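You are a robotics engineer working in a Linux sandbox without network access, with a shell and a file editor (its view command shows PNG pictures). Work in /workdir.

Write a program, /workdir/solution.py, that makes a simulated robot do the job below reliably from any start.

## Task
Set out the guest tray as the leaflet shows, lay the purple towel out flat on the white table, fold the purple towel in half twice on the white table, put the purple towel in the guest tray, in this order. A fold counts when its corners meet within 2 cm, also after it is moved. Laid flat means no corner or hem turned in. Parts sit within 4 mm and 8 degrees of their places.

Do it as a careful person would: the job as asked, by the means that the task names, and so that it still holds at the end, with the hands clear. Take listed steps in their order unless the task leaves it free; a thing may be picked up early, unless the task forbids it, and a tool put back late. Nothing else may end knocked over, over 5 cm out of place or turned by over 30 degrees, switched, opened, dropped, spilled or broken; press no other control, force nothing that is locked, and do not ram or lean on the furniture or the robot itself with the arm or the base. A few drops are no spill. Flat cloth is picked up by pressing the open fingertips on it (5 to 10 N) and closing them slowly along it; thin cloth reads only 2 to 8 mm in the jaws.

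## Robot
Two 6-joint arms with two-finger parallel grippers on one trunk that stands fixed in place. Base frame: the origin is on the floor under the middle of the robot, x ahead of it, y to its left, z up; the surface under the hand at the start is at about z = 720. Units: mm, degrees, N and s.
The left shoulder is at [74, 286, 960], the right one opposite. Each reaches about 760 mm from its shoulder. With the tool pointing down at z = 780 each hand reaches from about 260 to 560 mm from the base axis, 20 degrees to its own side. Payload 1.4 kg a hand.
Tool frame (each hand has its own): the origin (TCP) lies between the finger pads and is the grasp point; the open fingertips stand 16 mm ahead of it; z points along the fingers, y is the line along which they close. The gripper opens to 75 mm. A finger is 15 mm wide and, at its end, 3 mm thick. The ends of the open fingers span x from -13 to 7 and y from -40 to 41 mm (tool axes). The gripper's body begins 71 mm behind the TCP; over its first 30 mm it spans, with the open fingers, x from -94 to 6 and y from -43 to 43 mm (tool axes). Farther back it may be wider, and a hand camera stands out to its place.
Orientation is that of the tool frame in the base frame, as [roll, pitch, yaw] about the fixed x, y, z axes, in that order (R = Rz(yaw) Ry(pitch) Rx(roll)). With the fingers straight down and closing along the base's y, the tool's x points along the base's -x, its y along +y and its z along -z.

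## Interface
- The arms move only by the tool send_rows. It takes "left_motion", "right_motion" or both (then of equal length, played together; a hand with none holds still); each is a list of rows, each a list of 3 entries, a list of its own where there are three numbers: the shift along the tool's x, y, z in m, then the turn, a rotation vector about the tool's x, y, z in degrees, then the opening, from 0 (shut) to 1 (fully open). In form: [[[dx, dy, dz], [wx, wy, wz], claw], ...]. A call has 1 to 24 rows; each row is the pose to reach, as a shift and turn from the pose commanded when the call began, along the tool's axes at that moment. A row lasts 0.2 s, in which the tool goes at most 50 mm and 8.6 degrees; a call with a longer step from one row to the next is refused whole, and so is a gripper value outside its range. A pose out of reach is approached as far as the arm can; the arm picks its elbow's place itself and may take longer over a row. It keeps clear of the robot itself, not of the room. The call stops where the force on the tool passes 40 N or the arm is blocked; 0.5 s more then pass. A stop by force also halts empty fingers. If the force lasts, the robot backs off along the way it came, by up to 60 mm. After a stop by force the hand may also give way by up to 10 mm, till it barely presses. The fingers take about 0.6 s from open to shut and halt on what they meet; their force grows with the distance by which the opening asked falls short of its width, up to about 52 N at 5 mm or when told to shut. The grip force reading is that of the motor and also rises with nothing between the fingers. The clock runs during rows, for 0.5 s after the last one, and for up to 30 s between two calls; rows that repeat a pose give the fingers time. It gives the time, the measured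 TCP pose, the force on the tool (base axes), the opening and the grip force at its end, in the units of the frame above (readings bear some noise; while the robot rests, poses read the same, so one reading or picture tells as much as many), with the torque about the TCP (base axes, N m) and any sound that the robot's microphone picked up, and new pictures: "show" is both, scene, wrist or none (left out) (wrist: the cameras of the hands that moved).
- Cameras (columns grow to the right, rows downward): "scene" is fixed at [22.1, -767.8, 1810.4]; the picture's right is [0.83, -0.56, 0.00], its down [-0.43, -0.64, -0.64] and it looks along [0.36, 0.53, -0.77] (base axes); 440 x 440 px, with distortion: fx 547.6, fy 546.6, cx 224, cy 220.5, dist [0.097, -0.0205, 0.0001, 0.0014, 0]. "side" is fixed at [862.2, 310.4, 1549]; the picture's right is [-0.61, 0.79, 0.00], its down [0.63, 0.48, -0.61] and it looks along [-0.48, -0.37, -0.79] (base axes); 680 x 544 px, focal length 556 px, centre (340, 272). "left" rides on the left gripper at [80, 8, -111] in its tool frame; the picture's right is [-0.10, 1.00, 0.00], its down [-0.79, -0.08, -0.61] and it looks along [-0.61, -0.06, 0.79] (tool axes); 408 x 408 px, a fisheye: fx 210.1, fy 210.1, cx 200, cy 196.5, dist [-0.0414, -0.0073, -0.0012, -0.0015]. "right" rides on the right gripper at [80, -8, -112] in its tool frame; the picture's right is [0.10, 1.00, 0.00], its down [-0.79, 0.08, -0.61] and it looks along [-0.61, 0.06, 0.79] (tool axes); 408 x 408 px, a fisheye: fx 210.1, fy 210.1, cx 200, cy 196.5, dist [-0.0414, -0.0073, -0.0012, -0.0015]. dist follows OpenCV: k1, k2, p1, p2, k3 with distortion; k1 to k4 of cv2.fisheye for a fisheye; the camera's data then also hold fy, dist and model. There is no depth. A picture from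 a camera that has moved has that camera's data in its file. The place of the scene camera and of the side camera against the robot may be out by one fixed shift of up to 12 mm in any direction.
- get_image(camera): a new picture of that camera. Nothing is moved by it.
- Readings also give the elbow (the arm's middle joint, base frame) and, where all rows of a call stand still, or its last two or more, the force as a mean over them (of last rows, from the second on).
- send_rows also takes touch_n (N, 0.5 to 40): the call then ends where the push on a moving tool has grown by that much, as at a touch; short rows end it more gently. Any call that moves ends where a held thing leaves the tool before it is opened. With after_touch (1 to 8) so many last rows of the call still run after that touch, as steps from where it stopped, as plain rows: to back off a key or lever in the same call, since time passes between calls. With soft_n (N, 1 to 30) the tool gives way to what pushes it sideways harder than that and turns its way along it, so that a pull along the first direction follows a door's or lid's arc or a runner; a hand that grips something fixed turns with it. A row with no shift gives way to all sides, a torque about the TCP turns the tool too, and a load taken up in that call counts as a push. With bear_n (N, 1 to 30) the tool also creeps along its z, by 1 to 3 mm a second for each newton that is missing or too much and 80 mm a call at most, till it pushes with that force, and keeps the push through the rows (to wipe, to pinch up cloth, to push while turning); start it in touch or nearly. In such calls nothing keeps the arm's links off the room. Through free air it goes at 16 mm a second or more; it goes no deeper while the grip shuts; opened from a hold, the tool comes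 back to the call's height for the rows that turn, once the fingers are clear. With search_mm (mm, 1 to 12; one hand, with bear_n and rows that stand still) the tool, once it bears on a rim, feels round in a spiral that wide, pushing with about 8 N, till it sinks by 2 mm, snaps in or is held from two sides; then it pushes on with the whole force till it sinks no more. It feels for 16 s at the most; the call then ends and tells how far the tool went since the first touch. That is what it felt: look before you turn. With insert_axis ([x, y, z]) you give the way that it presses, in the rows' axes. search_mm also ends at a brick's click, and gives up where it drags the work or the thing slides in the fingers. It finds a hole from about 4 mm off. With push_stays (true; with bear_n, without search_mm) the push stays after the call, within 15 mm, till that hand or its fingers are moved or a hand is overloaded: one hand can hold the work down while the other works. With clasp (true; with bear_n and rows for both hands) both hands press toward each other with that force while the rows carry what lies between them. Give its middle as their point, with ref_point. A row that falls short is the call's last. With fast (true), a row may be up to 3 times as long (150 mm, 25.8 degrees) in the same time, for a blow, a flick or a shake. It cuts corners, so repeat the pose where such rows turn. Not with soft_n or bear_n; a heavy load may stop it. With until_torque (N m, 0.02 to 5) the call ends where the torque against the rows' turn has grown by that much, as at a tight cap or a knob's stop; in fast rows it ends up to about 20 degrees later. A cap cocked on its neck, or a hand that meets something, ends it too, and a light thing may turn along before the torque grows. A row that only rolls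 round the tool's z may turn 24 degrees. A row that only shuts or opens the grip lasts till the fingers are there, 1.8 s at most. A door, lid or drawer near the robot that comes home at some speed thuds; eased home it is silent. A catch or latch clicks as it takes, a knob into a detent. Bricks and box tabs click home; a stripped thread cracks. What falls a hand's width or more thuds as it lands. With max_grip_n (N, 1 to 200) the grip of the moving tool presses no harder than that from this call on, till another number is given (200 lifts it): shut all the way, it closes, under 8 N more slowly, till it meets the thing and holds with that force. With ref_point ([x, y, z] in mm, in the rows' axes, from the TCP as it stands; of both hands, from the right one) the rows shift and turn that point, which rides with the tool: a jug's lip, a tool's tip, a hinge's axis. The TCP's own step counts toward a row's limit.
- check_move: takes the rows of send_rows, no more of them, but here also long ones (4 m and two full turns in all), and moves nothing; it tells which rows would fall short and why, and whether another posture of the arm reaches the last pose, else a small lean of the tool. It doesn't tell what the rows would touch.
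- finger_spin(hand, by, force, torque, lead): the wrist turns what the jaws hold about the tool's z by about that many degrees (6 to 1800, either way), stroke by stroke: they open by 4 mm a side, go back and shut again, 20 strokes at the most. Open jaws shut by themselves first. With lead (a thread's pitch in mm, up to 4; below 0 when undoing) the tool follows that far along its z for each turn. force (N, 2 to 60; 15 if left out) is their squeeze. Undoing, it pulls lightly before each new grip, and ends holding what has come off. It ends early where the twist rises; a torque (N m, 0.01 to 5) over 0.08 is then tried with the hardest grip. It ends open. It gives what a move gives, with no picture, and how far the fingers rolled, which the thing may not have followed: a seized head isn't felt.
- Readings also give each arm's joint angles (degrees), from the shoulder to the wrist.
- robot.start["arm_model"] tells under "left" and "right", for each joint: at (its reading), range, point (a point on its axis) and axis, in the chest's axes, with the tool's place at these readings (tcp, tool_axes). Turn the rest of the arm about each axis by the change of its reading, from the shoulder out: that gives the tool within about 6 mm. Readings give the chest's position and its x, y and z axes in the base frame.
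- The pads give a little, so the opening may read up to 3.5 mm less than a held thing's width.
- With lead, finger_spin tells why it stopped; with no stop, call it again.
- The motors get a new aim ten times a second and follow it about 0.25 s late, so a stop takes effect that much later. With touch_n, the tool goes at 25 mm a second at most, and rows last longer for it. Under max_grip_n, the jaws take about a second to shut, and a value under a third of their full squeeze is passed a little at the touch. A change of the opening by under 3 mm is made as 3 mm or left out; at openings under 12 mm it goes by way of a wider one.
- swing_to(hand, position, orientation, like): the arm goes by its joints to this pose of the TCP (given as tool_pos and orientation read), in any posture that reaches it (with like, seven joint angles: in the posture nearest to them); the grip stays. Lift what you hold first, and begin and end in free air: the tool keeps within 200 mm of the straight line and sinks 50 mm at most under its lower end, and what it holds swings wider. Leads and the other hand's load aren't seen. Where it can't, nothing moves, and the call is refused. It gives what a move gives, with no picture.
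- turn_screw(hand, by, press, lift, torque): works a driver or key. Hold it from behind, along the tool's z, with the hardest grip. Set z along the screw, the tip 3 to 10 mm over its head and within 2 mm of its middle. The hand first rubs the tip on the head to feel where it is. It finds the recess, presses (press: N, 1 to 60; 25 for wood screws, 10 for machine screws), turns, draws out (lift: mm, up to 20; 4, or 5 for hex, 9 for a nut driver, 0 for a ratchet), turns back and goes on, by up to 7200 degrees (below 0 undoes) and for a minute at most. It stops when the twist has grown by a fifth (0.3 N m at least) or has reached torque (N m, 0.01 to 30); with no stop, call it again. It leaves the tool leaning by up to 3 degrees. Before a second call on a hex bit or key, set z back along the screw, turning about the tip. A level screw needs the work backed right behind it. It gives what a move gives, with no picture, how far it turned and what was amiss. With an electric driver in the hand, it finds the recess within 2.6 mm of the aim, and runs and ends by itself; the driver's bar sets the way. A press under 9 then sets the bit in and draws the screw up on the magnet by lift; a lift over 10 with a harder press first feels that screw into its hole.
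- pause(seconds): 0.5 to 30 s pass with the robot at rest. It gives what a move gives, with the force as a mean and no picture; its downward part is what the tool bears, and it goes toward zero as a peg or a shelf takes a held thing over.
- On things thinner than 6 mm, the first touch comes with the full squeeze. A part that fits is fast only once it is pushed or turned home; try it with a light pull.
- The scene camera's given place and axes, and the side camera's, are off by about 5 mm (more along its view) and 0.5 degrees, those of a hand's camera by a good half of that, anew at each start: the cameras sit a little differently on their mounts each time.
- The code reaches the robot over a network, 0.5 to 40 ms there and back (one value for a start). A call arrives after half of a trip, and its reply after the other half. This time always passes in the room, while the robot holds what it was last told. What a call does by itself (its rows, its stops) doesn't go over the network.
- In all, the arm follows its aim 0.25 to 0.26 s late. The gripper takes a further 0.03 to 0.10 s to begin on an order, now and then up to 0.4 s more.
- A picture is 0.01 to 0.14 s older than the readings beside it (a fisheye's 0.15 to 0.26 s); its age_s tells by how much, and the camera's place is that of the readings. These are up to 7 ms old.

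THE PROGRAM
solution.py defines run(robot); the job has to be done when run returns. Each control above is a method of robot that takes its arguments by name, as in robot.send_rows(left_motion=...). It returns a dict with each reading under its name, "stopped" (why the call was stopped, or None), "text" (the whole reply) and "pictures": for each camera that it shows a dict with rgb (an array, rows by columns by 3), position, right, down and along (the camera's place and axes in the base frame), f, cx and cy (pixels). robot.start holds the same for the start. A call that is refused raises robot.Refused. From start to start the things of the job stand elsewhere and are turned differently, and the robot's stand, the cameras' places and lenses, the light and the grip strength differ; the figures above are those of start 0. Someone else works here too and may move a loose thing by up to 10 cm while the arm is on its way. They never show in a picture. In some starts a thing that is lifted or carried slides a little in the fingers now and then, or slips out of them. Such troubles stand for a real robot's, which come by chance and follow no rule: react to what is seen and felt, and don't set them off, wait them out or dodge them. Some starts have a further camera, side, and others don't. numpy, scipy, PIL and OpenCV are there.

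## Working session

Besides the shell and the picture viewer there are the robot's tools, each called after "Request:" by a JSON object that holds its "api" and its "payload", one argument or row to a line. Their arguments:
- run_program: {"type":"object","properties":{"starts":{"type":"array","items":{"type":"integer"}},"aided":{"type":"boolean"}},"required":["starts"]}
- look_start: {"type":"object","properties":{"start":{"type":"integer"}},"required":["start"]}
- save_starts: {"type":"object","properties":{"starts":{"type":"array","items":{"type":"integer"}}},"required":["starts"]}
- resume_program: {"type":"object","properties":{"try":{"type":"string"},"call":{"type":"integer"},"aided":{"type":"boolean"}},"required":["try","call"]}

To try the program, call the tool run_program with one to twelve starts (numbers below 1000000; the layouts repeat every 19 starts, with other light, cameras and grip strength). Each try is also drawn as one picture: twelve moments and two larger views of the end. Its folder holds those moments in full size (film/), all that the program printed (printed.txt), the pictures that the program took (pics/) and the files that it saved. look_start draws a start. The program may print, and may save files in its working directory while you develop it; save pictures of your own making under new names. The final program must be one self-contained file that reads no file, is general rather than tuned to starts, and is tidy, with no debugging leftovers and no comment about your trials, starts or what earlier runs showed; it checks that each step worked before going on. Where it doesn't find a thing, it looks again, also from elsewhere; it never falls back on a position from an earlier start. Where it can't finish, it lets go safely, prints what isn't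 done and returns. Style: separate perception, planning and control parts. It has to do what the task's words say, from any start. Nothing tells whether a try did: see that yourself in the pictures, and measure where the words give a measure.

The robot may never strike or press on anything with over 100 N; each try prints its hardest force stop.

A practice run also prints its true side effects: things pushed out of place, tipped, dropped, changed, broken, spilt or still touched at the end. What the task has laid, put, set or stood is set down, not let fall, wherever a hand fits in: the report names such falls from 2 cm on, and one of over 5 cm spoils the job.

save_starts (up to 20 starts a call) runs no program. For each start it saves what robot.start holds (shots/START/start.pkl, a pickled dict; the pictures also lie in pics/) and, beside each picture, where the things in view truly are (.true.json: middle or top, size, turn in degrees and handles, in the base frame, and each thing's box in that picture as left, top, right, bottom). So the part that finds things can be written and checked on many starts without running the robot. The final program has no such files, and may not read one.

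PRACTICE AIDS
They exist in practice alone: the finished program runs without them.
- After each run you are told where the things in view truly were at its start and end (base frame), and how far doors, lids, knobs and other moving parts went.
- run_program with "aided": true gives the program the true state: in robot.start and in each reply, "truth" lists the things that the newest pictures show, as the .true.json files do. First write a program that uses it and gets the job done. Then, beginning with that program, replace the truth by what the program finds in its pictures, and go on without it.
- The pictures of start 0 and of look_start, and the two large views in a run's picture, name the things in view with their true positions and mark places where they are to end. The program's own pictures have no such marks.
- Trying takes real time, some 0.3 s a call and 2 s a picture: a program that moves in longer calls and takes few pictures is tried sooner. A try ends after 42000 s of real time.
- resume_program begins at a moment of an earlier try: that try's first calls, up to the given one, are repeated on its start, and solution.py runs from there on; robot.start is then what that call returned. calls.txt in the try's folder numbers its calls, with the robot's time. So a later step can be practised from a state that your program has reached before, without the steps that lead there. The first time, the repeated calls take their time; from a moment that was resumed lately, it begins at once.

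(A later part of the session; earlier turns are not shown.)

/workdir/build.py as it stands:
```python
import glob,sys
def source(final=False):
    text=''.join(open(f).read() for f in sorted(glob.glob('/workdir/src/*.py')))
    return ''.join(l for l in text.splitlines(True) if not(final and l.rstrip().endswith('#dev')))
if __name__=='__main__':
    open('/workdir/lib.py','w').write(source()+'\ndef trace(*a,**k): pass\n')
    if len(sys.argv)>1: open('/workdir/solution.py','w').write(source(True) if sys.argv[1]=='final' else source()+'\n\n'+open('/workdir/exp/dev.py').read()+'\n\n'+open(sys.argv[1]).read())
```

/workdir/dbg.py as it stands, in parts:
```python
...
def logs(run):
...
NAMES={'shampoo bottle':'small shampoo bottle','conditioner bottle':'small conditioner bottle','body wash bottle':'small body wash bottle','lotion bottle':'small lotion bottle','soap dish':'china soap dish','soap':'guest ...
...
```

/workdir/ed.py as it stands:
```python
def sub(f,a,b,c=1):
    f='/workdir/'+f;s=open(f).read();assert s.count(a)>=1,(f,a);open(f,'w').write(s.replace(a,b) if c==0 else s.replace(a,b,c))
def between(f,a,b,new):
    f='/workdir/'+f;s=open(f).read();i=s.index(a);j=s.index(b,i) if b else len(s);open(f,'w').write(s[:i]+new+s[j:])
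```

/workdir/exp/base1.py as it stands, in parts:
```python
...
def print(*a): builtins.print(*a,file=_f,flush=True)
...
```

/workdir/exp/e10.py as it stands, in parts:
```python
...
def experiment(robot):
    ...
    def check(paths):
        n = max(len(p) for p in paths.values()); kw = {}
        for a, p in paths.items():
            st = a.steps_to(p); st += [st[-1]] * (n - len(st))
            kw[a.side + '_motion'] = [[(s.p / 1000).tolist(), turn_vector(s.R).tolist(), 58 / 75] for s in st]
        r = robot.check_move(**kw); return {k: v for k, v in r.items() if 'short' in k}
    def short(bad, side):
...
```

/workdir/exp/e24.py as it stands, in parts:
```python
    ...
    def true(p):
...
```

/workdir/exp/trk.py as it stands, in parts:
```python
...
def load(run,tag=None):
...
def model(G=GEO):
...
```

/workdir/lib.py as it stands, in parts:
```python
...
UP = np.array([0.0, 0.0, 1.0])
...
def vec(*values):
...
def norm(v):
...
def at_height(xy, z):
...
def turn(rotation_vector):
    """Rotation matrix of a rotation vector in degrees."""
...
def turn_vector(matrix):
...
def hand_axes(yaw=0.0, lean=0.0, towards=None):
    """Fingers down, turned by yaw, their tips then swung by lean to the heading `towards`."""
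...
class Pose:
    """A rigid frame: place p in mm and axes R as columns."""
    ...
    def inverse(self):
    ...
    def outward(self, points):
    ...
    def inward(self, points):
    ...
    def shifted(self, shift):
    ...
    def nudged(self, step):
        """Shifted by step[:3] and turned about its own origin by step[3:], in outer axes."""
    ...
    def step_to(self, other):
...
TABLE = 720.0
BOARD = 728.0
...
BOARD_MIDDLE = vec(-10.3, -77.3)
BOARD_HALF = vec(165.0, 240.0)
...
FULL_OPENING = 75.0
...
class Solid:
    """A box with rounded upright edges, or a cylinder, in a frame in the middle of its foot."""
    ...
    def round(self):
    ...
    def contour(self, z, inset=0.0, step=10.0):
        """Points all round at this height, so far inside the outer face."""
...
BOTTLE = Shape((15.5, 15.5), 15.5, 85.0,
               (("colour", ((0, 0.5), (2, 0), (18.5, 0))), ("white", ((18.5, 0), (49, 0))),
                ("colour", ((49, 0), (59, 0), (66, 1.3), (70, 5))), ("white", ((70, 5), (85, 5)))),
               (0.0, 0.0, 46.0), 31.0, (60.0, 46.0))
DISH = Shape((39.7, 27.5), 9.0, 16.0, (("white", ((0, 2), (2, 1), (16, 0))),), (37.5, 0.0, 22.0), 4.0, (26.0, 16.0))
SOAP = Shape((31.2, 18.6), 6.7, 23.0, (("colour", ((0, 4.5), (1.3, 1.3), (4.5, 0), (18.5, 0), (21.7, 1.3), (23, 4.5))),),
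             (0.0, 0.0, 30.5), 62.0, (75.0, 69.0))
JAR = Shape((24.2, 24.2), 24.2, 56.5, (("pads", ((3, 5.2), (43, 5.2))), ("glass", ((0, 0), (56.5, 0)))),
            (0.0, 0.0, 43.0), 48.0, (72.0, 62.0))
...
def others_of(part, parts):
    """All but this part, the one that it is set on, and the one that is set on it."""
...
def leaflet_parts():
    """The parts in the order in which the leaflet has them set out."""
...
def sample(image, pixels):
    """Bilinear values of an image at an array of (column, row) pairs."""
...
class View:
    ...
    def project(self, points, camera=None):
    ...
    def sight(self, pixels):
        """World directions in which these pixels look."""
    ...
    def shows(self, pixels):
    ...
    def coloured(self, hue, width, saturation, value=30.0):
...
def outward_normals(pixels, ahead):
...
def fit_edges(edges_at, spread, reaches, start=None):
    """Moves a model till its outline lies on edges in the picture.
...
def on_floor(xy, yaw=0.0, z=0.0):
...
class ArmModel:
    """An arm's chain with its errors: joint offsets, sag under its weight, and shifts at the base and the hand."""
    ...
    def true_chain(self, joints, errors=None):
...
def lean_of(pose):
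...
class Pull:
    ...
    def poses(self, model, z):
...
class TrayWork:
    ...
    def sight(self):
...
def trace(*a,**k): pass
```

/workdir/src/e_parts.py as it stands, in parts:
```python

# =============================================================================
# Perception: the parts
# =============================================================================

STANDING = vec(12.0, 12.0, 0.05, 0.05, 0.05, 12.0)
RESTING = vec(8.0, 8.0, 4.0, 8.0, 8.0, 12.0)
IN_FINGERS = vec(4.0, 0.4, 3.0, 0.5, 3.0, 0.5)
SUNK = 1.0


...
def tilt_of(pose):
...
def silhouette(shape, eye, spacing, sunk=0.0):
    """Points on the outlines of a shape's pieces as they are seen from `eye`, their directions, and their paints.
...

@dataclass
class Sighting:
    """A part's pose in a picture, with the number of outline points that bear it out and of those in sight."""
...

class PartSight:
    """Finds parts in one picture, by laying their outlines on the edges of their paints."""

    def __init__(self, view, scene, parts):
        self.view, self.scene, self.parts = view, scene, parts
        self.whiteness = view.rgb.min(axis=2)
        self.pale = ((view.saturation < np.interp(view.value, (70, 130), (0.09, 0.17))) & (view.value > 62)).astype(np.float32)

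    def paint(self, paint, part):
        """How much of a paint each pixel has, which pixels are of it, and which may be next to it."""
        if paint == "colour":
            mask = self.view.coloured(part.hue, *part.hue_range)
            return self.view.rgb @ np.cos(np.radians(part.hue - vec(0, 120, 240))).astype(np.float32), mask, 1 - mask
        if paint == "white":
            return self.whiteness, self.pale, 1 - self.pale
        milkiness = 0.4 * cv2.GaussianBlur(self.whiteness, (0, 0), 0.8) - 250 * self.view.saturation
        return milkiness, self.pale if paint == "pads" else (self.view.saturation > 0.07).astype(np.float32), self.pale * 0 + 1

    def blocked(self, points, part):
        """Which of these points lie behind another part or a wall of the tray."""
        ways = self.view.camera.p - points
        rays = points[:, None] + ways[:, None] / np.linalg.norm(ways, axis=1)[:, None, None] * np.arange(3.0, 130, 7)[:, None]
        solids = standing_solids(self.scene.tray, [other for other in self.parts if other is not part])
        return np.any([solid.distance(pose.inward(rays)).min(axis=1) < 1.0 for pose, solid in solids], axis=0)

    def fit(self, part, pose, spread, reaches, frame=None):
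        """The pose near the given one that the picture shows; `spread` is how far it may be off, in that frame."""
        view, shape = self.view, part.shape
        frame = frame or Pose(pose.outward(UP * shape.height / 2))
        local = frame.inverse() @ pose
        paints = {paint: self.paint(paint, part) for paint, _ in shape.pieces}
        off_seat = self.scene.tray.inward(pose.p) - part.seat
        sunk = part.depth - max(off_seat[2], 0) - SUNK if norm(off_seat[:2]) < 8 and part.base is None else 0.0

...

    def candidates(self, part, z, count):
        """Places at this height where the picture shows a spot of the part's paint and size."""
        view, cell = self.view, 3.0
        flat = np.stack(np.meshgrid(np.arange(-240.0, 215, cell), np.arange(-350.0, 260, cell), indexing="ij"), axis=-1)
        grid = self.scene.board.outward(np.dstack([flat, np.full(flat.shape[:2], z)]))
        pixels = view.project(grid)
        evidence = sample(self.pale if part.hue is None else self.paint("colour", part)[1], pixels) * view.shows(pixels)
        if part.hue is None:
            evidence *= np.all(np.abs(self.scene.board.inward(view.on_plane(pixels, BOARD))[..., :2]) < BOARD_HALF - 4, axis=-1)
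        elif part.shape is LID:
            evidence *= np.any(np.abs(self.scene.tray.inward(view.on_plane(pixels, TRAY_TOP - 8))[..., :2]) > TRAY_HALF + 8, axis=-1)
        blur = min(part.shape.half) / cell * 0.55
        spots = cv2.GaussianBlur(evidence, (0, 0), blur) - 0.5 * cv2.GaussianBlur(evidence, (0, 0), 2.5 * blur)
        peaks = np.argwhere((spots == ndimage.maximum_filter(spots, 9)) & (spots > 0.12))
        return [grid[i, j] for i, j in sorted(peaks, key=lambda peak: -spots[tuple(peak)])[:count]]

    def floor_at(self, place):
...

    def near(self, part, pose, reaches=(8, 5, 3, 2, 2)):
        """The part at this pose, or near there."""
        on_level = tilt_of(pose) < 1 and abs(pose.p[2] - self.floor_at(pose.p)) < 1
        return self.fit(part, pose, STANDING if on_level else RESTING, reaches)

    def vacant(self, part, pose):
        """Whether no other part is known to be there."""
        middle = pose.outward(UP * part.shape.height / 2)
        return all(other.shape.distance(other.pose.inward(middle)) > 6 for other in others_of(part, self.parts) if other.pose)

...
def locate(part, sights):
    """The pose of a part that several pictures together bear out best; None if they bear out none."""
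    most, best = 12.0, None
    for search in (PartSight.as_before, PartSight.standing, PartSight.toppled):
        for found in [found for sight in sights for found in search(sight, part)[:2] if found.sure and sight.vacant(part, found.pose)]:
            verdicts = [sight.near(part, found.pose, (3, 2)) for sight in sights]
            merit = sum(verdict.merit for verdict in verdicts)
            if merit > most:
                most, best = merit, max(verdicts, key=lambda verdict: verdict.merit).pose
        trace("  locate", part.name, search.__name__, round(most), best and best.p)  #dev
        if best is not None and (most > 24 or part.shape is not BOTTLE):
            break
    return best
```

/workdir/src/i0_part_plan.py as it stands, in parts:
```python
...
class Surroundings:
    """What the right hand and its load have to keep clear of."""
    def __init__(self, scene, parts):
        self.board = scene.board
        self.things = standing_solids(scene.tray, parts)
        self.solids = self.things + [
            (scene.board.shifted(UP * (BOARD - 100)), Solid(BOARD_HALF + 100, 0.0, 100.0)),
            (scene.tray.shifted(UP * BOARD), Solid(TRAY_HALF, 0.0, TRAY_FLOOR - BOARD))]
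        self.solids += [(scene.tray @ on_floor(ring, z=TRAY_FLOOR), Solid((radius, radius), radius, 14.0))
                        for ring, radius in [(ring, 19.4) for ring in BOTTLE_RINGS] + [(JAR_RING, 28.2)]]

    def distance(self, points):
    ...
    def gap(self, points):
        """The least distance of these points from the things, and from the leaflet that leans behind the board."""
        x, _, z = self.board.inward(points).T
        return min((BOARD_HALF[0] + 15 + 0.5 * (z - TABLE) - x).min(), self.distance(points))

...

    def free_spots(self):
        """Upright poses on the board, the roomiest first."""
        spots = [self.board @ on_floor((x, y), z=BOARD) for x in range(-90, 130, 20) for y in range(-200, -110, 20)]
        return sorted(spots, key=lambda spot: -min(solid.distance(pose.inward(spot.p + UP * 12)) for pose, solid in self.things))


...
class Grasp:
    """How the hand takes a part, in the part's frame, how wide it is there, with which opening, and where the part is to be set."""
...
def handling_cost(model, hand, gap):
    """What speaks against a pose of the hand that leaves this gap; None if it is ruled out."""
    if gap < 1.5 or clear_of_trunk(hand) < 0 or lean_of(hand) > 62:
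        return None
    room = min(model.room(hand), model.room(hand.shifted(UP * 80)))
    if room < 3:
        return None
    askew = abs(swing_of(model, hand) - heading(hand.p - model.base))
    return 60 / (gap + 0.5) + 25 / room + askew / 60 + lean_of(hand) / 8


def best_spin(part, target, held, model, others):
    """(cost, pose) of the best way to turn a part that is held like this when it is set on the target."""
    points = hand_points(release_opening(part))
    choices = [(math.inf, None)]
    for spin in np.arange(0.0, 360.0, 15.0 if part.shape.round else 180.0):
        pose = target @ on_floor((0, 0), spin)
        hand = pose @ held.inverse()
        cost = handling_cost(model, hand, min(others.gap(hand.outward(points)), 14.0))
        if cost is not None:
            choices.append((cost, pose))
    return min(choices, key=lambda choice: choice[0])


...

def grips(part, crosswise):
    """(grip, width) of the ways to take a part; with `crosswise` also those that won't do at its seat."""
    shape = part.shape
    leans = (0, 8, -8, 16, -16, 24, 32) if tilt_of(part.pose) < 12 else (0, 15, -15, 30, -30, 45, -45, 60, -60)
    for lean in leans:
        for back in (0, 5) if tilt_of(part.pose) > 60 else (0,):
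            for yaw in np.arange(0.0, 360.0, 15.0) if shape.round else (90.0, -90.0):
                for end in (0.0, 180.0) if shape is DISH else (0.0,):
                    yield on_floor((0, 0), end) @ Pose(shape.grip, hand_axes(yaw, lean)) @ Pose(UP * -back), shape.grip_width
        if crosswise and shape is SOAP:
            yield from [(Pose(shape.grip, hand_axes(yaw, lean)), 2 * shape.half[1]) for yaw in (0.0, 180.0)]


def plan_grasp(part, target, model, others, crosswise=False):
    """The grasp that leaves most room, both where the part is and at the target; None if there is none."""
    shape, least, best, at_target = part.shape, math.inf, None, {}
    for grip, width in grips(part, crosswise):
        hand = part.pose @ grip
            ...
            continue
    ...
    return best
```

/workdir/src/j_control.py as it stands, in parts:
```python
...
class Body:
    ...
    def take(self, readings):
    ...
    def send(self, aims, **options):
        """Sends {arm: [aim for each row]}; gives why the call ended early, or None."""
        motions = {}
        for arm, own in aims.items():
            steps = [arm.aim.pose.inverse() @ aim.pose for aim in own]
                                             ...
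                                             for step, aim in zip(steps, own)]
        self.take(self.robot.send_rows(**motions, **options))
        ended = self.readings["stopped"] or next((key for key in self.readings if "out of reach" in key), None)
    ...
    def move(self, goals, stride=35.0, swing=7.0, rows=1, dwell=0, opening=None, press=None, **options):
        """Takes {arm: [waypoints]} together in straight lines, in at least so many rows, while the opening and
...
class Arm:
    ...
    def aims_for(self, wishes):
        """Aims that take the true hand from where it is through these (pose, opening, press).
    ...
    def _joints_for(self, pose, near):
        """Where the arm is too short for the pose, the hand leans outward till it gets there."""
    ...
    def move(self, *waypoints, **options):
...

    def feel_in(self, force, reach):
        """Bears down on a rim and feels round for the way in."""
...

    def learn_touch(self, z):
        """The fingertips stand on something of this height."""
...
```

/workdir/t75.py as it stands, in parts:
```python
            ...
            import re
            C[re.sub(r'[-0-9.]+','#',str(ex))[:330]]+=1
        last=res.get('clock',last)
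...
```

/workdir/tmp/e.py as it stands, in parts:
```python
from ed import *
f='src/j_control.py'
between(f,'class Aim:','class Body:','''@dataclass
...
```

```bash
cd /workdir; python - <<'E'
from dbg import *
import glob,re
for r in ('012_start2','013_start7'):
    seen=set()
    for name,kw,res in logs(r):
        if name=='check_move':
            key=re.sub(r'[-0-9.]+','',res['text'])[:90]
            if key not in seen and len(seen)<4: seen.add(key);print({k:str(v)[:230] for k,v in res.items() if k!='text'})
E
cat exp/e10.py | cut -c1-200 | head -32; cat runs/012_start2/out.txt | head -50 | cut -c1-160
```

```text
exec(open('/workdir/exp/cloth2.py').read())
import re
def experiment(robot):
    rec, body, scene, L, R = begin(robot)
    R.opening = L.opening = 58
    body.move({R: [Pose((330, -200, 860), hand_axes(60, 10))], L: [Pose((400, 400, 860), hand_axes(0, 0))]})
    def check(paths):
        n = max(len(p) for p in paths.values()); kw = {}
        for a, p in paths.items():
            st = a.steps_to(p); st += [st[-1]] * (n - len(st))
            kw[a.side + '_motion'] = [[(s.p / 1000).tolist(), turn_vector(s.R).tolist(), 58 / 75] for s in st]
        r = robot.check_move(**kw); return {k: v for k, v in r.items() if 'short' in k}
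    def short(bad, side):
        for k, v in bad.items():
            if side in k:
                m = re.findall(r'short by ([\d.]+) mm', v); return float(m[-1]), ('b' if 'body' in v else '' if 'other arm' in v else 'r')
        return 0, ''
    def tp(arm, p, yaw, lean, tw=None): return tip_pose(vec(*p), yaw, lean, tw)
    said = 0
    if VARIANT < 2:
        y = (40, 140)[VARIANT]; x = 285
        LP = [(60, 0), (45, 0), (20, 0), (0, 0), (0, 15), (0, -15), (-30, 0), (-45, 0), (-45, 15), (-90, 0), (-90, 15), (-120, 0)]
        say('      L:', ' '.join(f'{a:4d}/{b:<3d}' for a, b in LP))
        for ra in ((90, 0), (90, 15), (90, 30), (60, 15), (45, 0), (45, 15), (45, 30), (20, 10), (0, 0), (0, -15), (120, 15), (135, 15, 45), (160, 15, 60)):
            PR = tp(R, (x, y, 735), *ra)
            if R.model.room(PR) < 2: say(ra, 'no reach'); continue
            out = []
            for la in LP:
                try:
                    pr = in_steps(R.pose, [PR], 200, 40); pl = [L.pose] * len(pr) + in_steps(L.pose, [tp(L, (x + 215, y + 190, 735), *la), tp(L, (x + 215, y, 735), *la), tp(L, (x + 60, y, 735), *la)],
                    bad = check({R: pr, L: pl}); s, why = short(bad, 'left'); sr, wr = short(bad, 'right')
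                    if said < 3 and bad: say(bad); said += 1
#16 t=24 w=94 taught [ 0.6  0.4  2.1  3.1  1.9 -0.7  0.3 -1.5  1.1 16.7  2.   3.4 -1.2 -0.8  1.3  0.1 -0.2  0.2] [-1.6 -0.1  1.   0.3  0.1 -2.3  0.9 -1.1  1.2 -
      L:   60/0     45/0     20/0      0/0      0/15     0/-15  -30/0    -45/0    -45/15   -90/0    -90/15  -120/0  
{'left hand would fall short': 'row 6 (row 6: the arm would meet the other arm; short by 18.0 mm and 0.0 degrees; another posture of the arm reaches the last po
{'left hand would fall short': 'row 6 (row 6: the arm would meet the other arm; short by 10.0 mm and 0.0 degrees; another posture of the arm reaches the last po
{'left hand would fall short': 'row 4 (row 4: the arm would meet the other arm; short by 3.0 mm and 0.0 degrees; another posture of the arm reaches the last pos
(90, 0)        78       70       63       71      121       88       89       91      121       92      111       74    
(90, 15)       88       78      102      110      113       97       60       60      118       97      104      118    
(90, 30)       78      106      113       72      127       60       77       83      129      110      120      135    
(60, 15)       87       77      102      110      113       99       60       60      118       93      105      114    
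(45, 0)       111      105       63       71      157       68       87       91      157       89      146       65    
(45, 15)       87       76      105      107      112      100       60       60      116       92      103      114    
(45, 30)       60       65       82       60       89       60       60       60       91       60       81       82    
(20, 10)       97Rb     91Rb    119Rb    107Rb    127Rb    114Rb     75Rb     85Rb    131Rb     63Rb    113Rb    139Rb  
(0, 0)        132      117      156      163      166      159       66       69      164       65      154      187    
(0, -15)      212      213      187      155      143      140      107       79       74       91      210      198    
(120, 15)      86       73      100      107      109       96       60       70      113      104      101      125    
(135, 15, 45)   60Rb     60Rb     60Rb     60Rb     60Rb     60Rb     60Rb     60Rb     60Rb     60Rb     60Rb     60Rb  
(160, 15, 60)   60Rb     60Rb     60Rb     60Rb     60Rb     60Rb     60Rb     60Rb     60Rb     60Rb     60Rb     70Rb  
#17 t=26 w=198 done
```

```bash
cd /workdir; python - <<'E'
from ed import *
between('src/e_parts.py','    def fit(self, part, pose, spread, reaches, frame=None):','    def candidates(','''    def edges(self, part, pose_at, values):
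        """The part's outline at pose_at(values), as fit_edges wants it."""
        view, now = self.view, pose_at(values)
        off_seat = self.scene.tray.inward(now.p) - part.seat
        sunk = part.depth - max(off_seat[2], 0) - 1 if norm(off_seat[:2]) < 8 and part.base is None else 0.0
        points, ways, painted = silhouette(part.shape, now.inward(view.camera.p), 2.0 / view.focal[0], sunk)
        pixels = view.project(now.outward(points))
        normals = outward_normals(pixels, view.project(now.outward(points + 0.3 * ways)))
        in_sight = view.shows(pixels) & view.shows(pixels + 2 * normals) & ~self.blocked(now.outward(points), part)

        def rate(spots):
            rating = np.zeros(spots.shape[:2])
            for paint in set(painted):
                amount, mask, beside = self.paint(paint, part)
                own = painted == paint
                at, out = spots[own], normals[own, None]
                inside, outside = sample(amount, at - 2.2 * out), sample(amount, at + 2.2 * out)
                apart = (sample(beside, at + 2.2 * out) > 0.5) | (outside < 0.72 * inside)
                step = sample(amount, at - 0.9 * out) - sample(amount, at + 0.9 * out)
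                rating[own] = (step - 5) * (sample(mask, at - 2.2 * out) > 0.5) * apart
            return rating

        return lambda v: view.project(pose_at(v).outward(points)), normals, in_sight, rate

    def fit(self, part, pose, spread, reaches, frame=None):
        return fit_part([self], part, pose, spread, reaches, frame)

''')
sub('src/e_parts.py','\nSUNK = 1.0','')
between('src/e_parts.py','        self.whiteness = view.rgb.min','    def blocked(','''        self.pale = ((view.saturation < np.interp(view.value, (70, 130), (0.09, 0.17))) & (view.value > 62)).astype(np.float32)
        whiteness = view.rgb.min(axis=2)
        milkiness = 0.4 * cv2.GaussianBlur(whiteness, (0, 0), 0.8) - 250 * view.saturation
        anything = np.ones_like(self.pale)
        self.paints = {"white": (whiteness, self.pale, 1 - self.pale), "pads": (milkiness, self.pale, anything),
                       "glass": (milkiness, (view.saturation > 0.07).astype(np.float32), anything)}

    def paint(self, paint, part):
        """How much of a paint each pixel has, which pixels are of it, and which may be next to it."""
        name = part.name if paint == "colour" else paint
        if name not in self.paints:
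            mask = self.view.coloured(part.hue, *part.hue_range)
            self.paints[name] = self.view.rgb @ np.cos(np.radians(part.hue - vec(0, 120, 240))).astype(np.float32), mask, 1 - mask
        return self.paints[name]

''')
between('src/e_parts.py','    def near(self, part, pose','    def vacant(','''    def freedom(self, pose):
        on_level = tilt_of(pose) < 1 and abs(pose.p[2] - self.floor_at(pose.p)) < 1
        return STANDING if on_level else RESTING

    def near(self, part, pose):
        """The part at this pose, or near there."""
        return self.fit(part, pose, self.freedom(pose), (8, 5, 3, 2, 2))

''')
sub('src/e_parts.py','''class PartSight:''','''def fit_part(sights, part, pose, spread, reaches, frame=None):
    """The pose near the given one that the pictures show; `spread` is how far it may be off, in that frame."""
    frame = frame or Pose(pose.outward(UP * part.shape.height / 2))
    local = frame.inverse() @ pose

    def pose_at(values):
        return frame @ Pose().nudged(values) @ local

    def edges_at(values):
        traces, normals, in_sight, rates = zip(*[sight.edges(part, pose_at, values) for sight in sights])
        cuts = np.cumsum([len(own) for own in normals])[:-1]
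        return (lambda v: np.vstack([pixels_at(v) for pixels_at in traces]), np.vstack(normals), np.concatenate(in_sight),
                lambda spots: np.vstack([rate(own) for rate, own in zip(rates, np.split(spots, cuts))]))

    fit = fit_edges(edges_at, spread, reaches)
    return Sighting(pose_at(fit.values), fit.agreeing, fit.in_sight, {JAR: 0.27, BOTTLE: 0.38}.get(part.shape, 0.5))


class PartSight:''')
between('src/e_parts.py','            verdicts = [sight.near(','        trace("  locate"','''            seen = fit_part(sights, part, found.pose, sights[0].freedom(found.pose), (5, 3, 2, 2))
            if seen.merit > most:
                most, best = seen.merit, seen.pose
''')
# planner
between('src/i0_part_plan.py','            (scene.board.shifted(UP * (BOARD - 100))','            (scene.tray.shifted(UP * BOARD)','''            (scene.board.shifted(UP * (TABLE - 100)), Solid(BOARD_HALF + 500, 0.0, 100.0)),
            (scene.board.shifted(UP * TABLE), Solid(BOARD_HALF, 0.0, BOARD - TABLE)),
''')
sub('src/i0_part_plan.py','''        return min((BOARD_HALF[0] + 15 + 0.5 * (z - TABLE) - x).min(), self.distance(points))''','''        return min((BOARD_HALF[0] + 15 + 0.5 * np.maximum(z - TABLE, 70) - x).min(), self.distance(points))''')
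between('src/i0_part_plan.py','    def free_spots(self):','@dataclass\nclass Grasp','''    def free_spots(self, part):
        """Poses on the board where a part can be set aside: upright, or else lying as it does now."""
        def crowding(spot):
            room = min(solid.distance(pose.inward(spot.p + UP * 12)) for pose, solid in self.things)
            return abs(spot.p[0] - 380) / 20 - min(room, 65.0)

        spots = [self.board @ on_floor((x, y), z=BOARD) for x in range(-90, 130, 20) for y in range(-200, -110, 20)]
        spots.sort(key=crowding)
        lying = [spots[0] @ on_floor((0, 0), yaw, part.shape.half[0]) @ Pose(vec(-part.shape.height / 2, 0, 0), turn([0, 90, 0]))
                 for yaw in (180, 90, -90, 0)]
        return spots[:6:2] + (lying if tilt_of(part.pose) > 40 else [])


''')
between('src/i0_part_plan.py','def grips(part, crosswise):','def plan_grasp(','''def grips(part, crosswise):
    """(grip, width) of the ways to take a part; with `crosswise` also those that won't do at its seat."""
    shape, tilt = part.shape, tilt_of(part.pose)
    leans = (0, 8, -8, 16, -16, 24, 32) if tilt < 12 else (0, 15, -15, 30, -30, 45, -45, 60, -60, 75, -75, 90, -90, 105, -105)
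    holds = [(0, 0)] if tilt < 40 else [(0, 0), (0, 9), (-16, 9), (14, 9)]
    for lean in leans:
        for up, back in holds:
            for yaw in np.arange(0.0, 360.0, 15.0) if shape.round else (90.0, -90.0):
                for end in (0.0, 180.0) if shape is DISH else (0.0,):
                    grip = Pose(shape.grip + UP * up, hand_axes(yaw, lean)) @ Pose(UP * -back)
                    yield on_floor((0, 0), end) @ grip, shape.grip_width
        if crosswise and shape is SOAP:
            yield from [(Pose(shape.grip, hand_axes(yaw, lean)), 2 * shape.half[1]) for yaw in (0.0, 180.0)]


''')
between('src/i0_part_plan.py','def plan_grasp(',None,'''def plan_grasp(part, target, model, others, barred, crosswise):
    """The grasp that leaves most room, both where the part is and at the target; None if there is none.

    It is not one like those poses of the hand that are `barred`.
    """
    shape, least, best, at_target = part.shape, math.inf, None, {}
    for grip, width in grips(part, crosswise):
        hand = part.pose @ grip
        if abs(hand.R[2, 1]) > 0.2 or lean_of(hand) > MOST_LEAN or lean_of(hand) / 8 + 8 > least:
            continue
        if any(norm(hand.step_to(other)) < 12 for other in barred):
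            continue
        kind = tuple(np.round(np.r_[grip.R[2], grip.p[2]], 2)) if shape.round else len(at_target)
        if at_target.get(kind, (0,))[0] >= least:
            continue
        openings = [opening + width - shape.grip_width for opening in shape.openings]
        gaps = [min(others.gap(hand.outward(hand_points(opening))), (opening - width) / 2) for opening in openings]
        cost = handling_cost(model, hand, max(gaps))
        if cost is None or cost > least:
            continue
        if kind not in at_target:
            at_target[kind] = best_spin(part, target, grip.inverse(), model, others)
        if cost + at_target[kind][0] < least:
            least, best = cost + at_target[kind][0], Grasp(grip, width, openings[int(np.argmax(gaps))], target)
    return best
''')
sub('src/i0_part_plan.py','lean_of(hand) > 62','lean_of(hand) > MOST_LEAN')
sub('src/i0_part_plan.py','''# =============================================================================


def hand_points''','''# =============================================================================

MOST_LEAN = 62.0


def hand_points''')
sub('src/i0_part_plan.py','''        hand = pose @ held.inverse()
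        cost''','''        hand = pose @ held.inverse()
        if abs(hand.R[2, 1]) > 0.25:
            continue
        cost''')
# control
between('src/j_control.py','    def feel_in(','    def learn_touch(','''    def ease_to(self, goal, tries=4):
        """Comes to a pose finely: each joint arrives the way that it will go on turning when the hand sinks."""
        for _ in range(tries):
            joints = self._joints_for(goal, self.joints)
            higher = self._joints_for(goal.shifted(UP * 3), joints)
            run_up = self.model.true_chain(higher + np.where(higher - joints > 0.01, 0.4, -0.4))[0]
            self.move(run_up, run_up, goal, stride=12, dwell=2)
            trace("  ease", goal.step_to(self.pose) * 10)  #dev
            if norm((self.pose.p - goal.p)[:2]) < 0.6:
                return

    def can_reach(self, *waypoints):
        """Whether the robot would let the hand go through these poses."""
        aims = self.aims_for([(pose, self.aim.opening, 0.0) for pose in waypoints])
        reply = self.body.robot.check_move(**{self.side + "_motion": self.rows_for(aims)})
        return not any("would fall short" in key for key in reply)

    def rows_for(self, aims):
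        steps = [self.aim.pose.inverse() @ aim.pose for aim in aims]
        return [[(step.p / 1000).tolist(), turn_vector(step.R).tolist(), float(np.clip(aim.opening / FULL_OPENING, 0, 1))]
                for step, aim in zip(steps, aims)]

''')
between('src/j_control.py','        motions = {}\n','        self.take(self.robot.send_rows','''        motions = {arm.side + "_motion": arm.rows_for(own) for arm, own in aims.items()}
''')
E
cat > t78.py <<'E'
from dbg import *
import sys,time,json,collections
k=int(sys.argv[1]);start=pickle.load(open(f'shots/{k}/start.pkl','rb'));T={}
for f in glob.glob(f'shots/{k}/pics/*.true.json'):
    for t in json.load(open(f))['things']: T[t['name']]=t
class S: tray=on_floor(T['bamboo guest tray']['centre']);board=tray@on_floor(BOARD_MIDDLE)
m=ArmModel(start,'right');rng=np.random.default_rng(k);out=[]
for trial in range(14):
    parts=leaflet_parts();i=rng.integers(4)
    for j,p in enumerate(parts):
        t=T[NAMES[p.name]];p.pose=S.tray@Pose(p.seat) if j<i else on_floor(t['centre'],t['yaw']+90,728)
    p=parts[i];o=Surroundings(S,others_of(p,parts));home=p.pose.p
    for _ in range(200):
        c=home[:2]+(S.tray.outward(p.seat)-home)[:2]*rng.random()**2+rng.normal(0,40,2);yaw=rng.uniform(-180,180)
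        for z in np.arange(735.5,772,1):
            P=on_floor(c,yaw,z)@Pose(vec(-42.5,0,0),turn([0,90,0]))
            if o.distance(P.outward(np.vstack([BOTTLE.contour(h,step=30) for h in range(0,70,6)])))>-.3: break
        else: continue
        break
    p.pose=P;t0=time.process_time();chain=''
    for step in range(3):
        g=None
        for n,tg in enumerate([S.tray@Pose(p.seat)]+o.free_spots(p)):
            g=plan_grasp(p,tg,m,o,[],n>0)
            if g: break
        if g is None: chain+=' NONE';break
        c_,pose=best_spin(p,g.target,g.grip.inverse(),m,o)
        chain+=f' {n}:{lean_of(p.pose@g.grip):.0f}/{lean_of(pose@g.grip):.0f}'
        if n==0: break
        p.pose=pose
    out.append(f'{i} {S.board.inward(at_height(c,z)).astype(int).tolist()} y{yaw:.0f}{chain} {time.process_time()-t0:.0f}s')
print(k,' | '.join(out))
E
python build.py; python t78.py 18 > tmp/a.txt & python t78.py 0 > tmp/b.txt; wait; cat tmp/a.txt tmp/b.txt
```

```text
18 3 [16, -97, 755] y169 4:0/0 0:30/60 2s | 1 [91, -57, 765] y-9 5:0/0 0:30/60 3s | 1 [168, -91, 743] y140 NONE 1s | 0 [124, 36, 769] y62 5:15/15 0:30/60 3s | 3 [7, -67, 769] y103 0:30/60 1s | 2 [153, -231, 743] y-45 5:15/15 1:30/60 0:0/0 4s | 3 [40, -79, 769] y137 0:30/60 1s | 2 [155, -159, 743] y45 5:15/15 1:30/60 0:0/0 4s | 3 [89, -169, 743] y-135 0:30/60 1s | 3 [99, -134, 743] y73 1:30/60 0:0/0 3s | 0 [14, 3, 763] y27 5:0/0 0:30/60 3s | 2 [74, -211, 743] y91 0:30/60 1s | 2 [31, -155, 755] y91 4:0/0 0:30/60 2s | 2 [140, -248, 739] y-173 4:0/0 0:30/60 2s
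0 3 [84, -111, 743] y113 4:0/0 0:30/60 3s | 2 [-26, -9, 763] y129 0:45/45 2s | 2 [22, -104, 759] y15 5:15/15 1:30/60 0:0/0 4s | 0 [100, -64, 769] y-42 5:15/15 0:30/60 3s | 1 [27, 19, 769] y68 5:15/15 0:30/60 3s | 3 [40, -82, 769] y9 5:0/0 0:30/60 4s | 1 [108, -60, 769] y-51 5:0/0 0:30/60 3s | 1 [165, -25, 769] y-58 4:0/0 0:30/60 2s | 3 [4, 64, 765] y-150 4:0/0 0:30/60 2s | 1 [85, -75, 769] y136 0:45/45 1s | 0 [45, -201, 743] y-109 4:0/0 0:30/60 2s | 0 [50, -180, 743] y62 4:15/15 0:30/60 2s | 3 [-42, -88, 769] y46 5:0/0 0:30/60 3s | 0 [141, -38, 769] y-0 5:15/15 0:30/60 2s
```

```bash
cd /workdir && wc -l src/*.py && cat src/l_parts.py
```

```text
    94 src/a_geometry.py
    36 src/b_shapes.py
    85 src/b_shapes_parts.py
   182 src/c_camera.py
   100 src/d_tray.py
   225 src/e_parts.py
   146 src/f_towel.py
   118 src/g_kinematics.py
    50 src/h_plan.py
   172 src/i0_part_plan.py
   212 src/i_towel_plan.py
   222 src/j_control.py
    72 src/k_scene.py
   224 src/l_parts.py
   220 src/m_towel.py
  2158 total


# =============================================================================
# The job: setting out the tray
# =============================================================================

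GRIP_FORCE = 20.0
SLIDE_MARGIN = 25.0
SPARE_MOVES = 10
# Hand poses from which to look: x and y from the board's middle, z and yaw.
OVER_BOARD = ((10, -180, 955, 0), (0, -170, 945, -80), (20, -40, 945, 0), (90, -150, 940, -20), (0, -290, 955, -30),
              (10, 120, 945, 30), (-40, -60, 930, -70))
OVER_SEATS = ((20, -20, 935, 0), (20, -50, 925, -70), (70, -10, 925, 20)) + OVER_BOARD


class TrayWork:
    """The right hand sets the parts on their seats in the leaflet's order.

    `placed` are the parts that were seen to sit there, `load` is the one in the fingers, and `held` its pose there.
    """

    def __init__(self, body, scene):
        self.scene, self.arm = scene, body.right
        self.parts, self.placed = leaflet_parts(), []
        self.load = self.held = None

    def set_out(self):
        self.survey(OVER_BOARD)
        for _ in range(len(self.parts) + SPARE_MOVES):
            try:
                self.move_part(next(part for part in self.parts if part not in self.placed))
                if len(self.placed) == len(self.parts):
                    self.survey(OVER_SEATS)
            except Trouble as trouble:
                print(f"Trying again: {trouble}.")
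                trace("TROUBLE", trouble)  #dev
                self.let_go()
                self.survey(OVER_BOARD)
            if len(self.placed) == len(self.parts):
                return
        raise Trouble("these aren't in their places: " + ", ".join(part.name for part in self.parts if part not in self.placed))

    # Looking

    def sight(self):
        sight = PartSight(self.scene.look(self.arm), self.scene, self.parts)
        for part in self.placed:
            part.pose = self.seat_of(part)
        return sight

    def seat_of(self, part):
        return self.scene.tray @ Pose(part.seat)

    def on_seat(self, part, pose, tolerance):
        off = self.seat_of(part).inverse() @ pose
        trace("  seat", part.name, off.p * 10, round(tilt_of(off)), round(wrap(off.yaw, 180)))  #dev
        return norm(off.p) < tolerance and tilt_of(off) < 2 * tolerance and (part.shape.round or abs(wrap(off.yaw, 180)) < 6)

    def survey(self, viewpoints):
        """Finds all parts anew, from as many viewpoints as that takes."""
        missing, sights = sorted(self.parts, key=lambda part: part.hue is None), []
        for x, y, z, yaw in viewpoints:
            self.travel(in_reach(self.arm.model, self.scene.board.outward((x, y, z)), yaw), opening=0)
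            sights.append(self.sight())
            for part in list(missing) if len(sights) > 1 else ():
                pose = locate(part, sights[-3:])
                if pose is not None:
                    missing.remove(part)
                    part.pose = pose
                    if part in self.placed and not self.on_seat(part, pose, 9.0):
                        self.placed.remove(part)
            if not missing:
                return
        if any(part not in self.placed for part in missing):
            raise Trouble("these aren't found: " + ", ".join(part.name for part in missing))

    def watch(self, wanted):
        """Keeps up with the loose parts; tells how far the wanted one is from where it was thought to be."""
        sight, before = self.sight(), wanted.pose
        for part in [part for part in self.parts if part not in self.placed]:
            seen = sight.near(part, part.pose)
            if not seen.sure and seen.in_sight > 60:
                trace("  lost", part.name, seen.agreeing, seen.in_sight)  #dev
                seen = next((found for found in sight.standing(part) if sight.vacant(part, found.pose)), seen)
            if seen.sure:
                part.pose = seen.pose
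            elif part is wanted:
                raise Trouble(f"the {part.name} isn't where it was")
        trace("  watch", wanted.name, (wanted.pose.p - before.p) * 10, part=wanted)  #dev
        return norm(before.step_to(wanted.pose) * vec(1, 1, 1, 0.5, 0.5, 0.5))

    def see_load(self):
        seen = self.sight()
        found = seen.in_fingers(self.load, self.held)
        if found.sure:
            self.held = seen.view.hand.inverse() @ found.pose
        self.load.pose = seen.view.hand @ self.held
        trace("  load", found.agreeing, found.in_sight, self.held.p * 10, part=self.load)  #dev

    # Moving

    def go(self, *waypoints, **options):
        ended = self.arm.move(*waypoints, **options)
        if ended:
            raise Trouble(f"a move of the right hand ended early ({ended})")

    def travel(self, goal, opening=None):
        """Goes there over all that is in the way."""
        arm = self.arm
        points = hand_points(max(arm.width, opening or 0))
        if self.load:
            points = np.vstack([points, self.held.outward(part_points(self.load.shape))])
        around = Surroundings(self.scene, [part for part in self.parts if part is not self.load])
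        self.go(*around.way_over(arm.model, points, arm.pose, goal, SLIDE_MARGIN), opening=opening, stride=30, dwell=2)

    def lower(self, goal, touch):
        """Goes down slowly till the hand is there or touches; tells whether it touched."""
        return bool(self.arm.move(goal, touch_n=touch))

    # Handling a part

    def around(self, part):
        return Surroundings(self.scene, others_of(part, self.parts))

    def plan(self, part):
        """The grasp that takes the part to its seat, or else to a free spot where it can be taken better."""
        around = self.around(part)
        grasp = plan_grasp(part, self.seat_of(part), self.arm.model, around)
        for spot in around.free_spots()[:6:2]:
            grasp = grasp or plan_grasp(part, spot, self.arm.model, around, crosswise=True)
        if grasp is None:
            raise Trouble(f"the fingers have no room at the {part.name}")
        trace("plan", part.name, "hand", round(swing_of(self.arm.model, part.pose @ grasp.grip)), round(lean_of(part.pose @ grasp.grip)), grasp.opening, "to", grasp.target.p)  #dev
        return grasp

    def move_part(self, part):
        grasp = self.approach(part)
        self.take(part, grasp)
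        to_seat = norm(grasp.target.p - self.seat_of(part).p) < 20
        self.set_down(grasp.target, part.depth if to_seat else 0.0)
        self.release()
        if to_seat:
            self.check_seat(part)

    def approach(self, part):
        """Brings the open fingers just over the part, wherever it is by then."""
        arm = self.arm
        for _ in range(4):
            grasp = self.plan(part)
            top = part.pose.outward(part_points(part.shape))[:, 2].max()
            self.travel(at_level(part.pose @ grasp.grip, max(top + 45, 835)), opening=grasp.opening)
            if self.watch(part) > 8:
                continue
            self.go(at_level(part.pose @ grasp.grip, top + FINGERTIP + 8), stride=20, dwell=2)
            if self.watch(part) < 6:
                return grasp
        raise Trouble(f"the {part.name} doesn't stay in one place")

    def take(self, part, grasp):
        arm, goal = self.arm, part.pose @ grasp.grip
        arm.settle(at_level(goal, arm.pose.p[2]), tries=2)
        if self.lower(goal, 7.0) and arm.pose.p[2] > goal.p[2] + 4:
            raise Trouble(f"the fingers met something at the {part.name}")
        arm.settle(goal, tries=2)
        arm.jaws(0, max_grip_n=GRIP_FORCE)
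        if not -3.5 < arm.width - grasp.width < 2.5:
            raise Trouble(f"the {part.name} isn't in the fingers")
        self.load, self.held = part, Pose(-goal.inward(arm.pose.p) * vec(1, 0, 1)) @ grasp.grip.inverse()
        trace("shut", arm.width, goal.inward(arm.pose.p) * 10, part=part)  #dev
        self.go(arm.pose.shifted(UP * 25), stride=10)

    def over(self, target, height):
        """The hand's pose that has the load upright so high over the target."""
        spin = wrap((self.load.pose.yaw - target.yaw), 360.0)
        spin = spin if self.load.shape.round else 180.0 * round(spin / 180)
        return (target @ on_floor((0, 0), spin, height)) @ self.held.inverse()

    def set_down(self, target, depth):
        """Takes the load there and lowers it; where it meets the rim of its seat, it feels for the way in."""
        arm, part = self.arm, self.load
        pose = best_spin(part, target, self.held, arm.model, self.around(part))[1] or target
        self.travel((pose @ self.held.inverse()).shifted(UP * (depth + SLIDE_MARGIN)))
        for _ in range(4):
            self.see_load()
            self.go(self.over(target, depth + 5), stride=12, dwell=2)
            self.see_load()
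            arm.settle(self.over(target, depth + 5).shifted(arm.pose.p - (part.pose @ self.held.inverse()).p), tries=2)
            self.lower(self.over(target, -6.0), 5.0)
            trace("down", (arm.pose @ self.held).p[2] - target.p[2], part=part)  #dev
            if depth and (arm.pose @ self.held).p[2] > target.p[2] + 2:
                arm.feel_in(6.0, 4.0)
                trace("felt", (arm.pose @ self.held).p[2] - target.p[2], part=part)  #dev
            self.see_load()
            if (arm.pose @ self.held).p[2] < target.p[2] + max(3.0, depth / 2):
                return
            self.go(arm.pose.shifted(UP * 15), dwell=2)
        raise Trouble(f"the {part.name} doesn't go into its place")

    def release(self):
        arm, part = self.arm, self.load
        opening = release_opening(part)
        part.pose, self.load = arm.pose @ self.held, None
        arm.jaws(opening)
        trace("open", arm.width, part=part)  #dev
        self.go(arm.pose.shifted(UP * 45), stride=12, dwell=2)

    def check_seat(self, part):
        seen = self.sight().fit(part, part.pose, RESTING, (8, 5, 3, 2, 2))
        if seen.sure:
            part.pose = seen.pose
        trace("check", seen.agreeing, seen.in_sight, part=part)  #dev
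        if not self.on_seat(part, part.pose, 4.5):
            raise Trouble(f"the {part.name} doesn't sit in its place")
        self.placed.append(part)

    def let_go(self):
        """Sets down on the board what is still in the fingers, and takes the hand up."""
        arm = self.arm
        if self.load and arm.width > self.load.shape.grip_width / 2:
            self.set_down(self.around(self.load).free_spots()[0], 0.0)
            self.release()
        self.load = None
        arm.jaws(min(arm.width + 12, FULL_OPENING))
        arm.move(at_level(arm.pose, max(arm.pose.p[2], 860)), stride=15)
```

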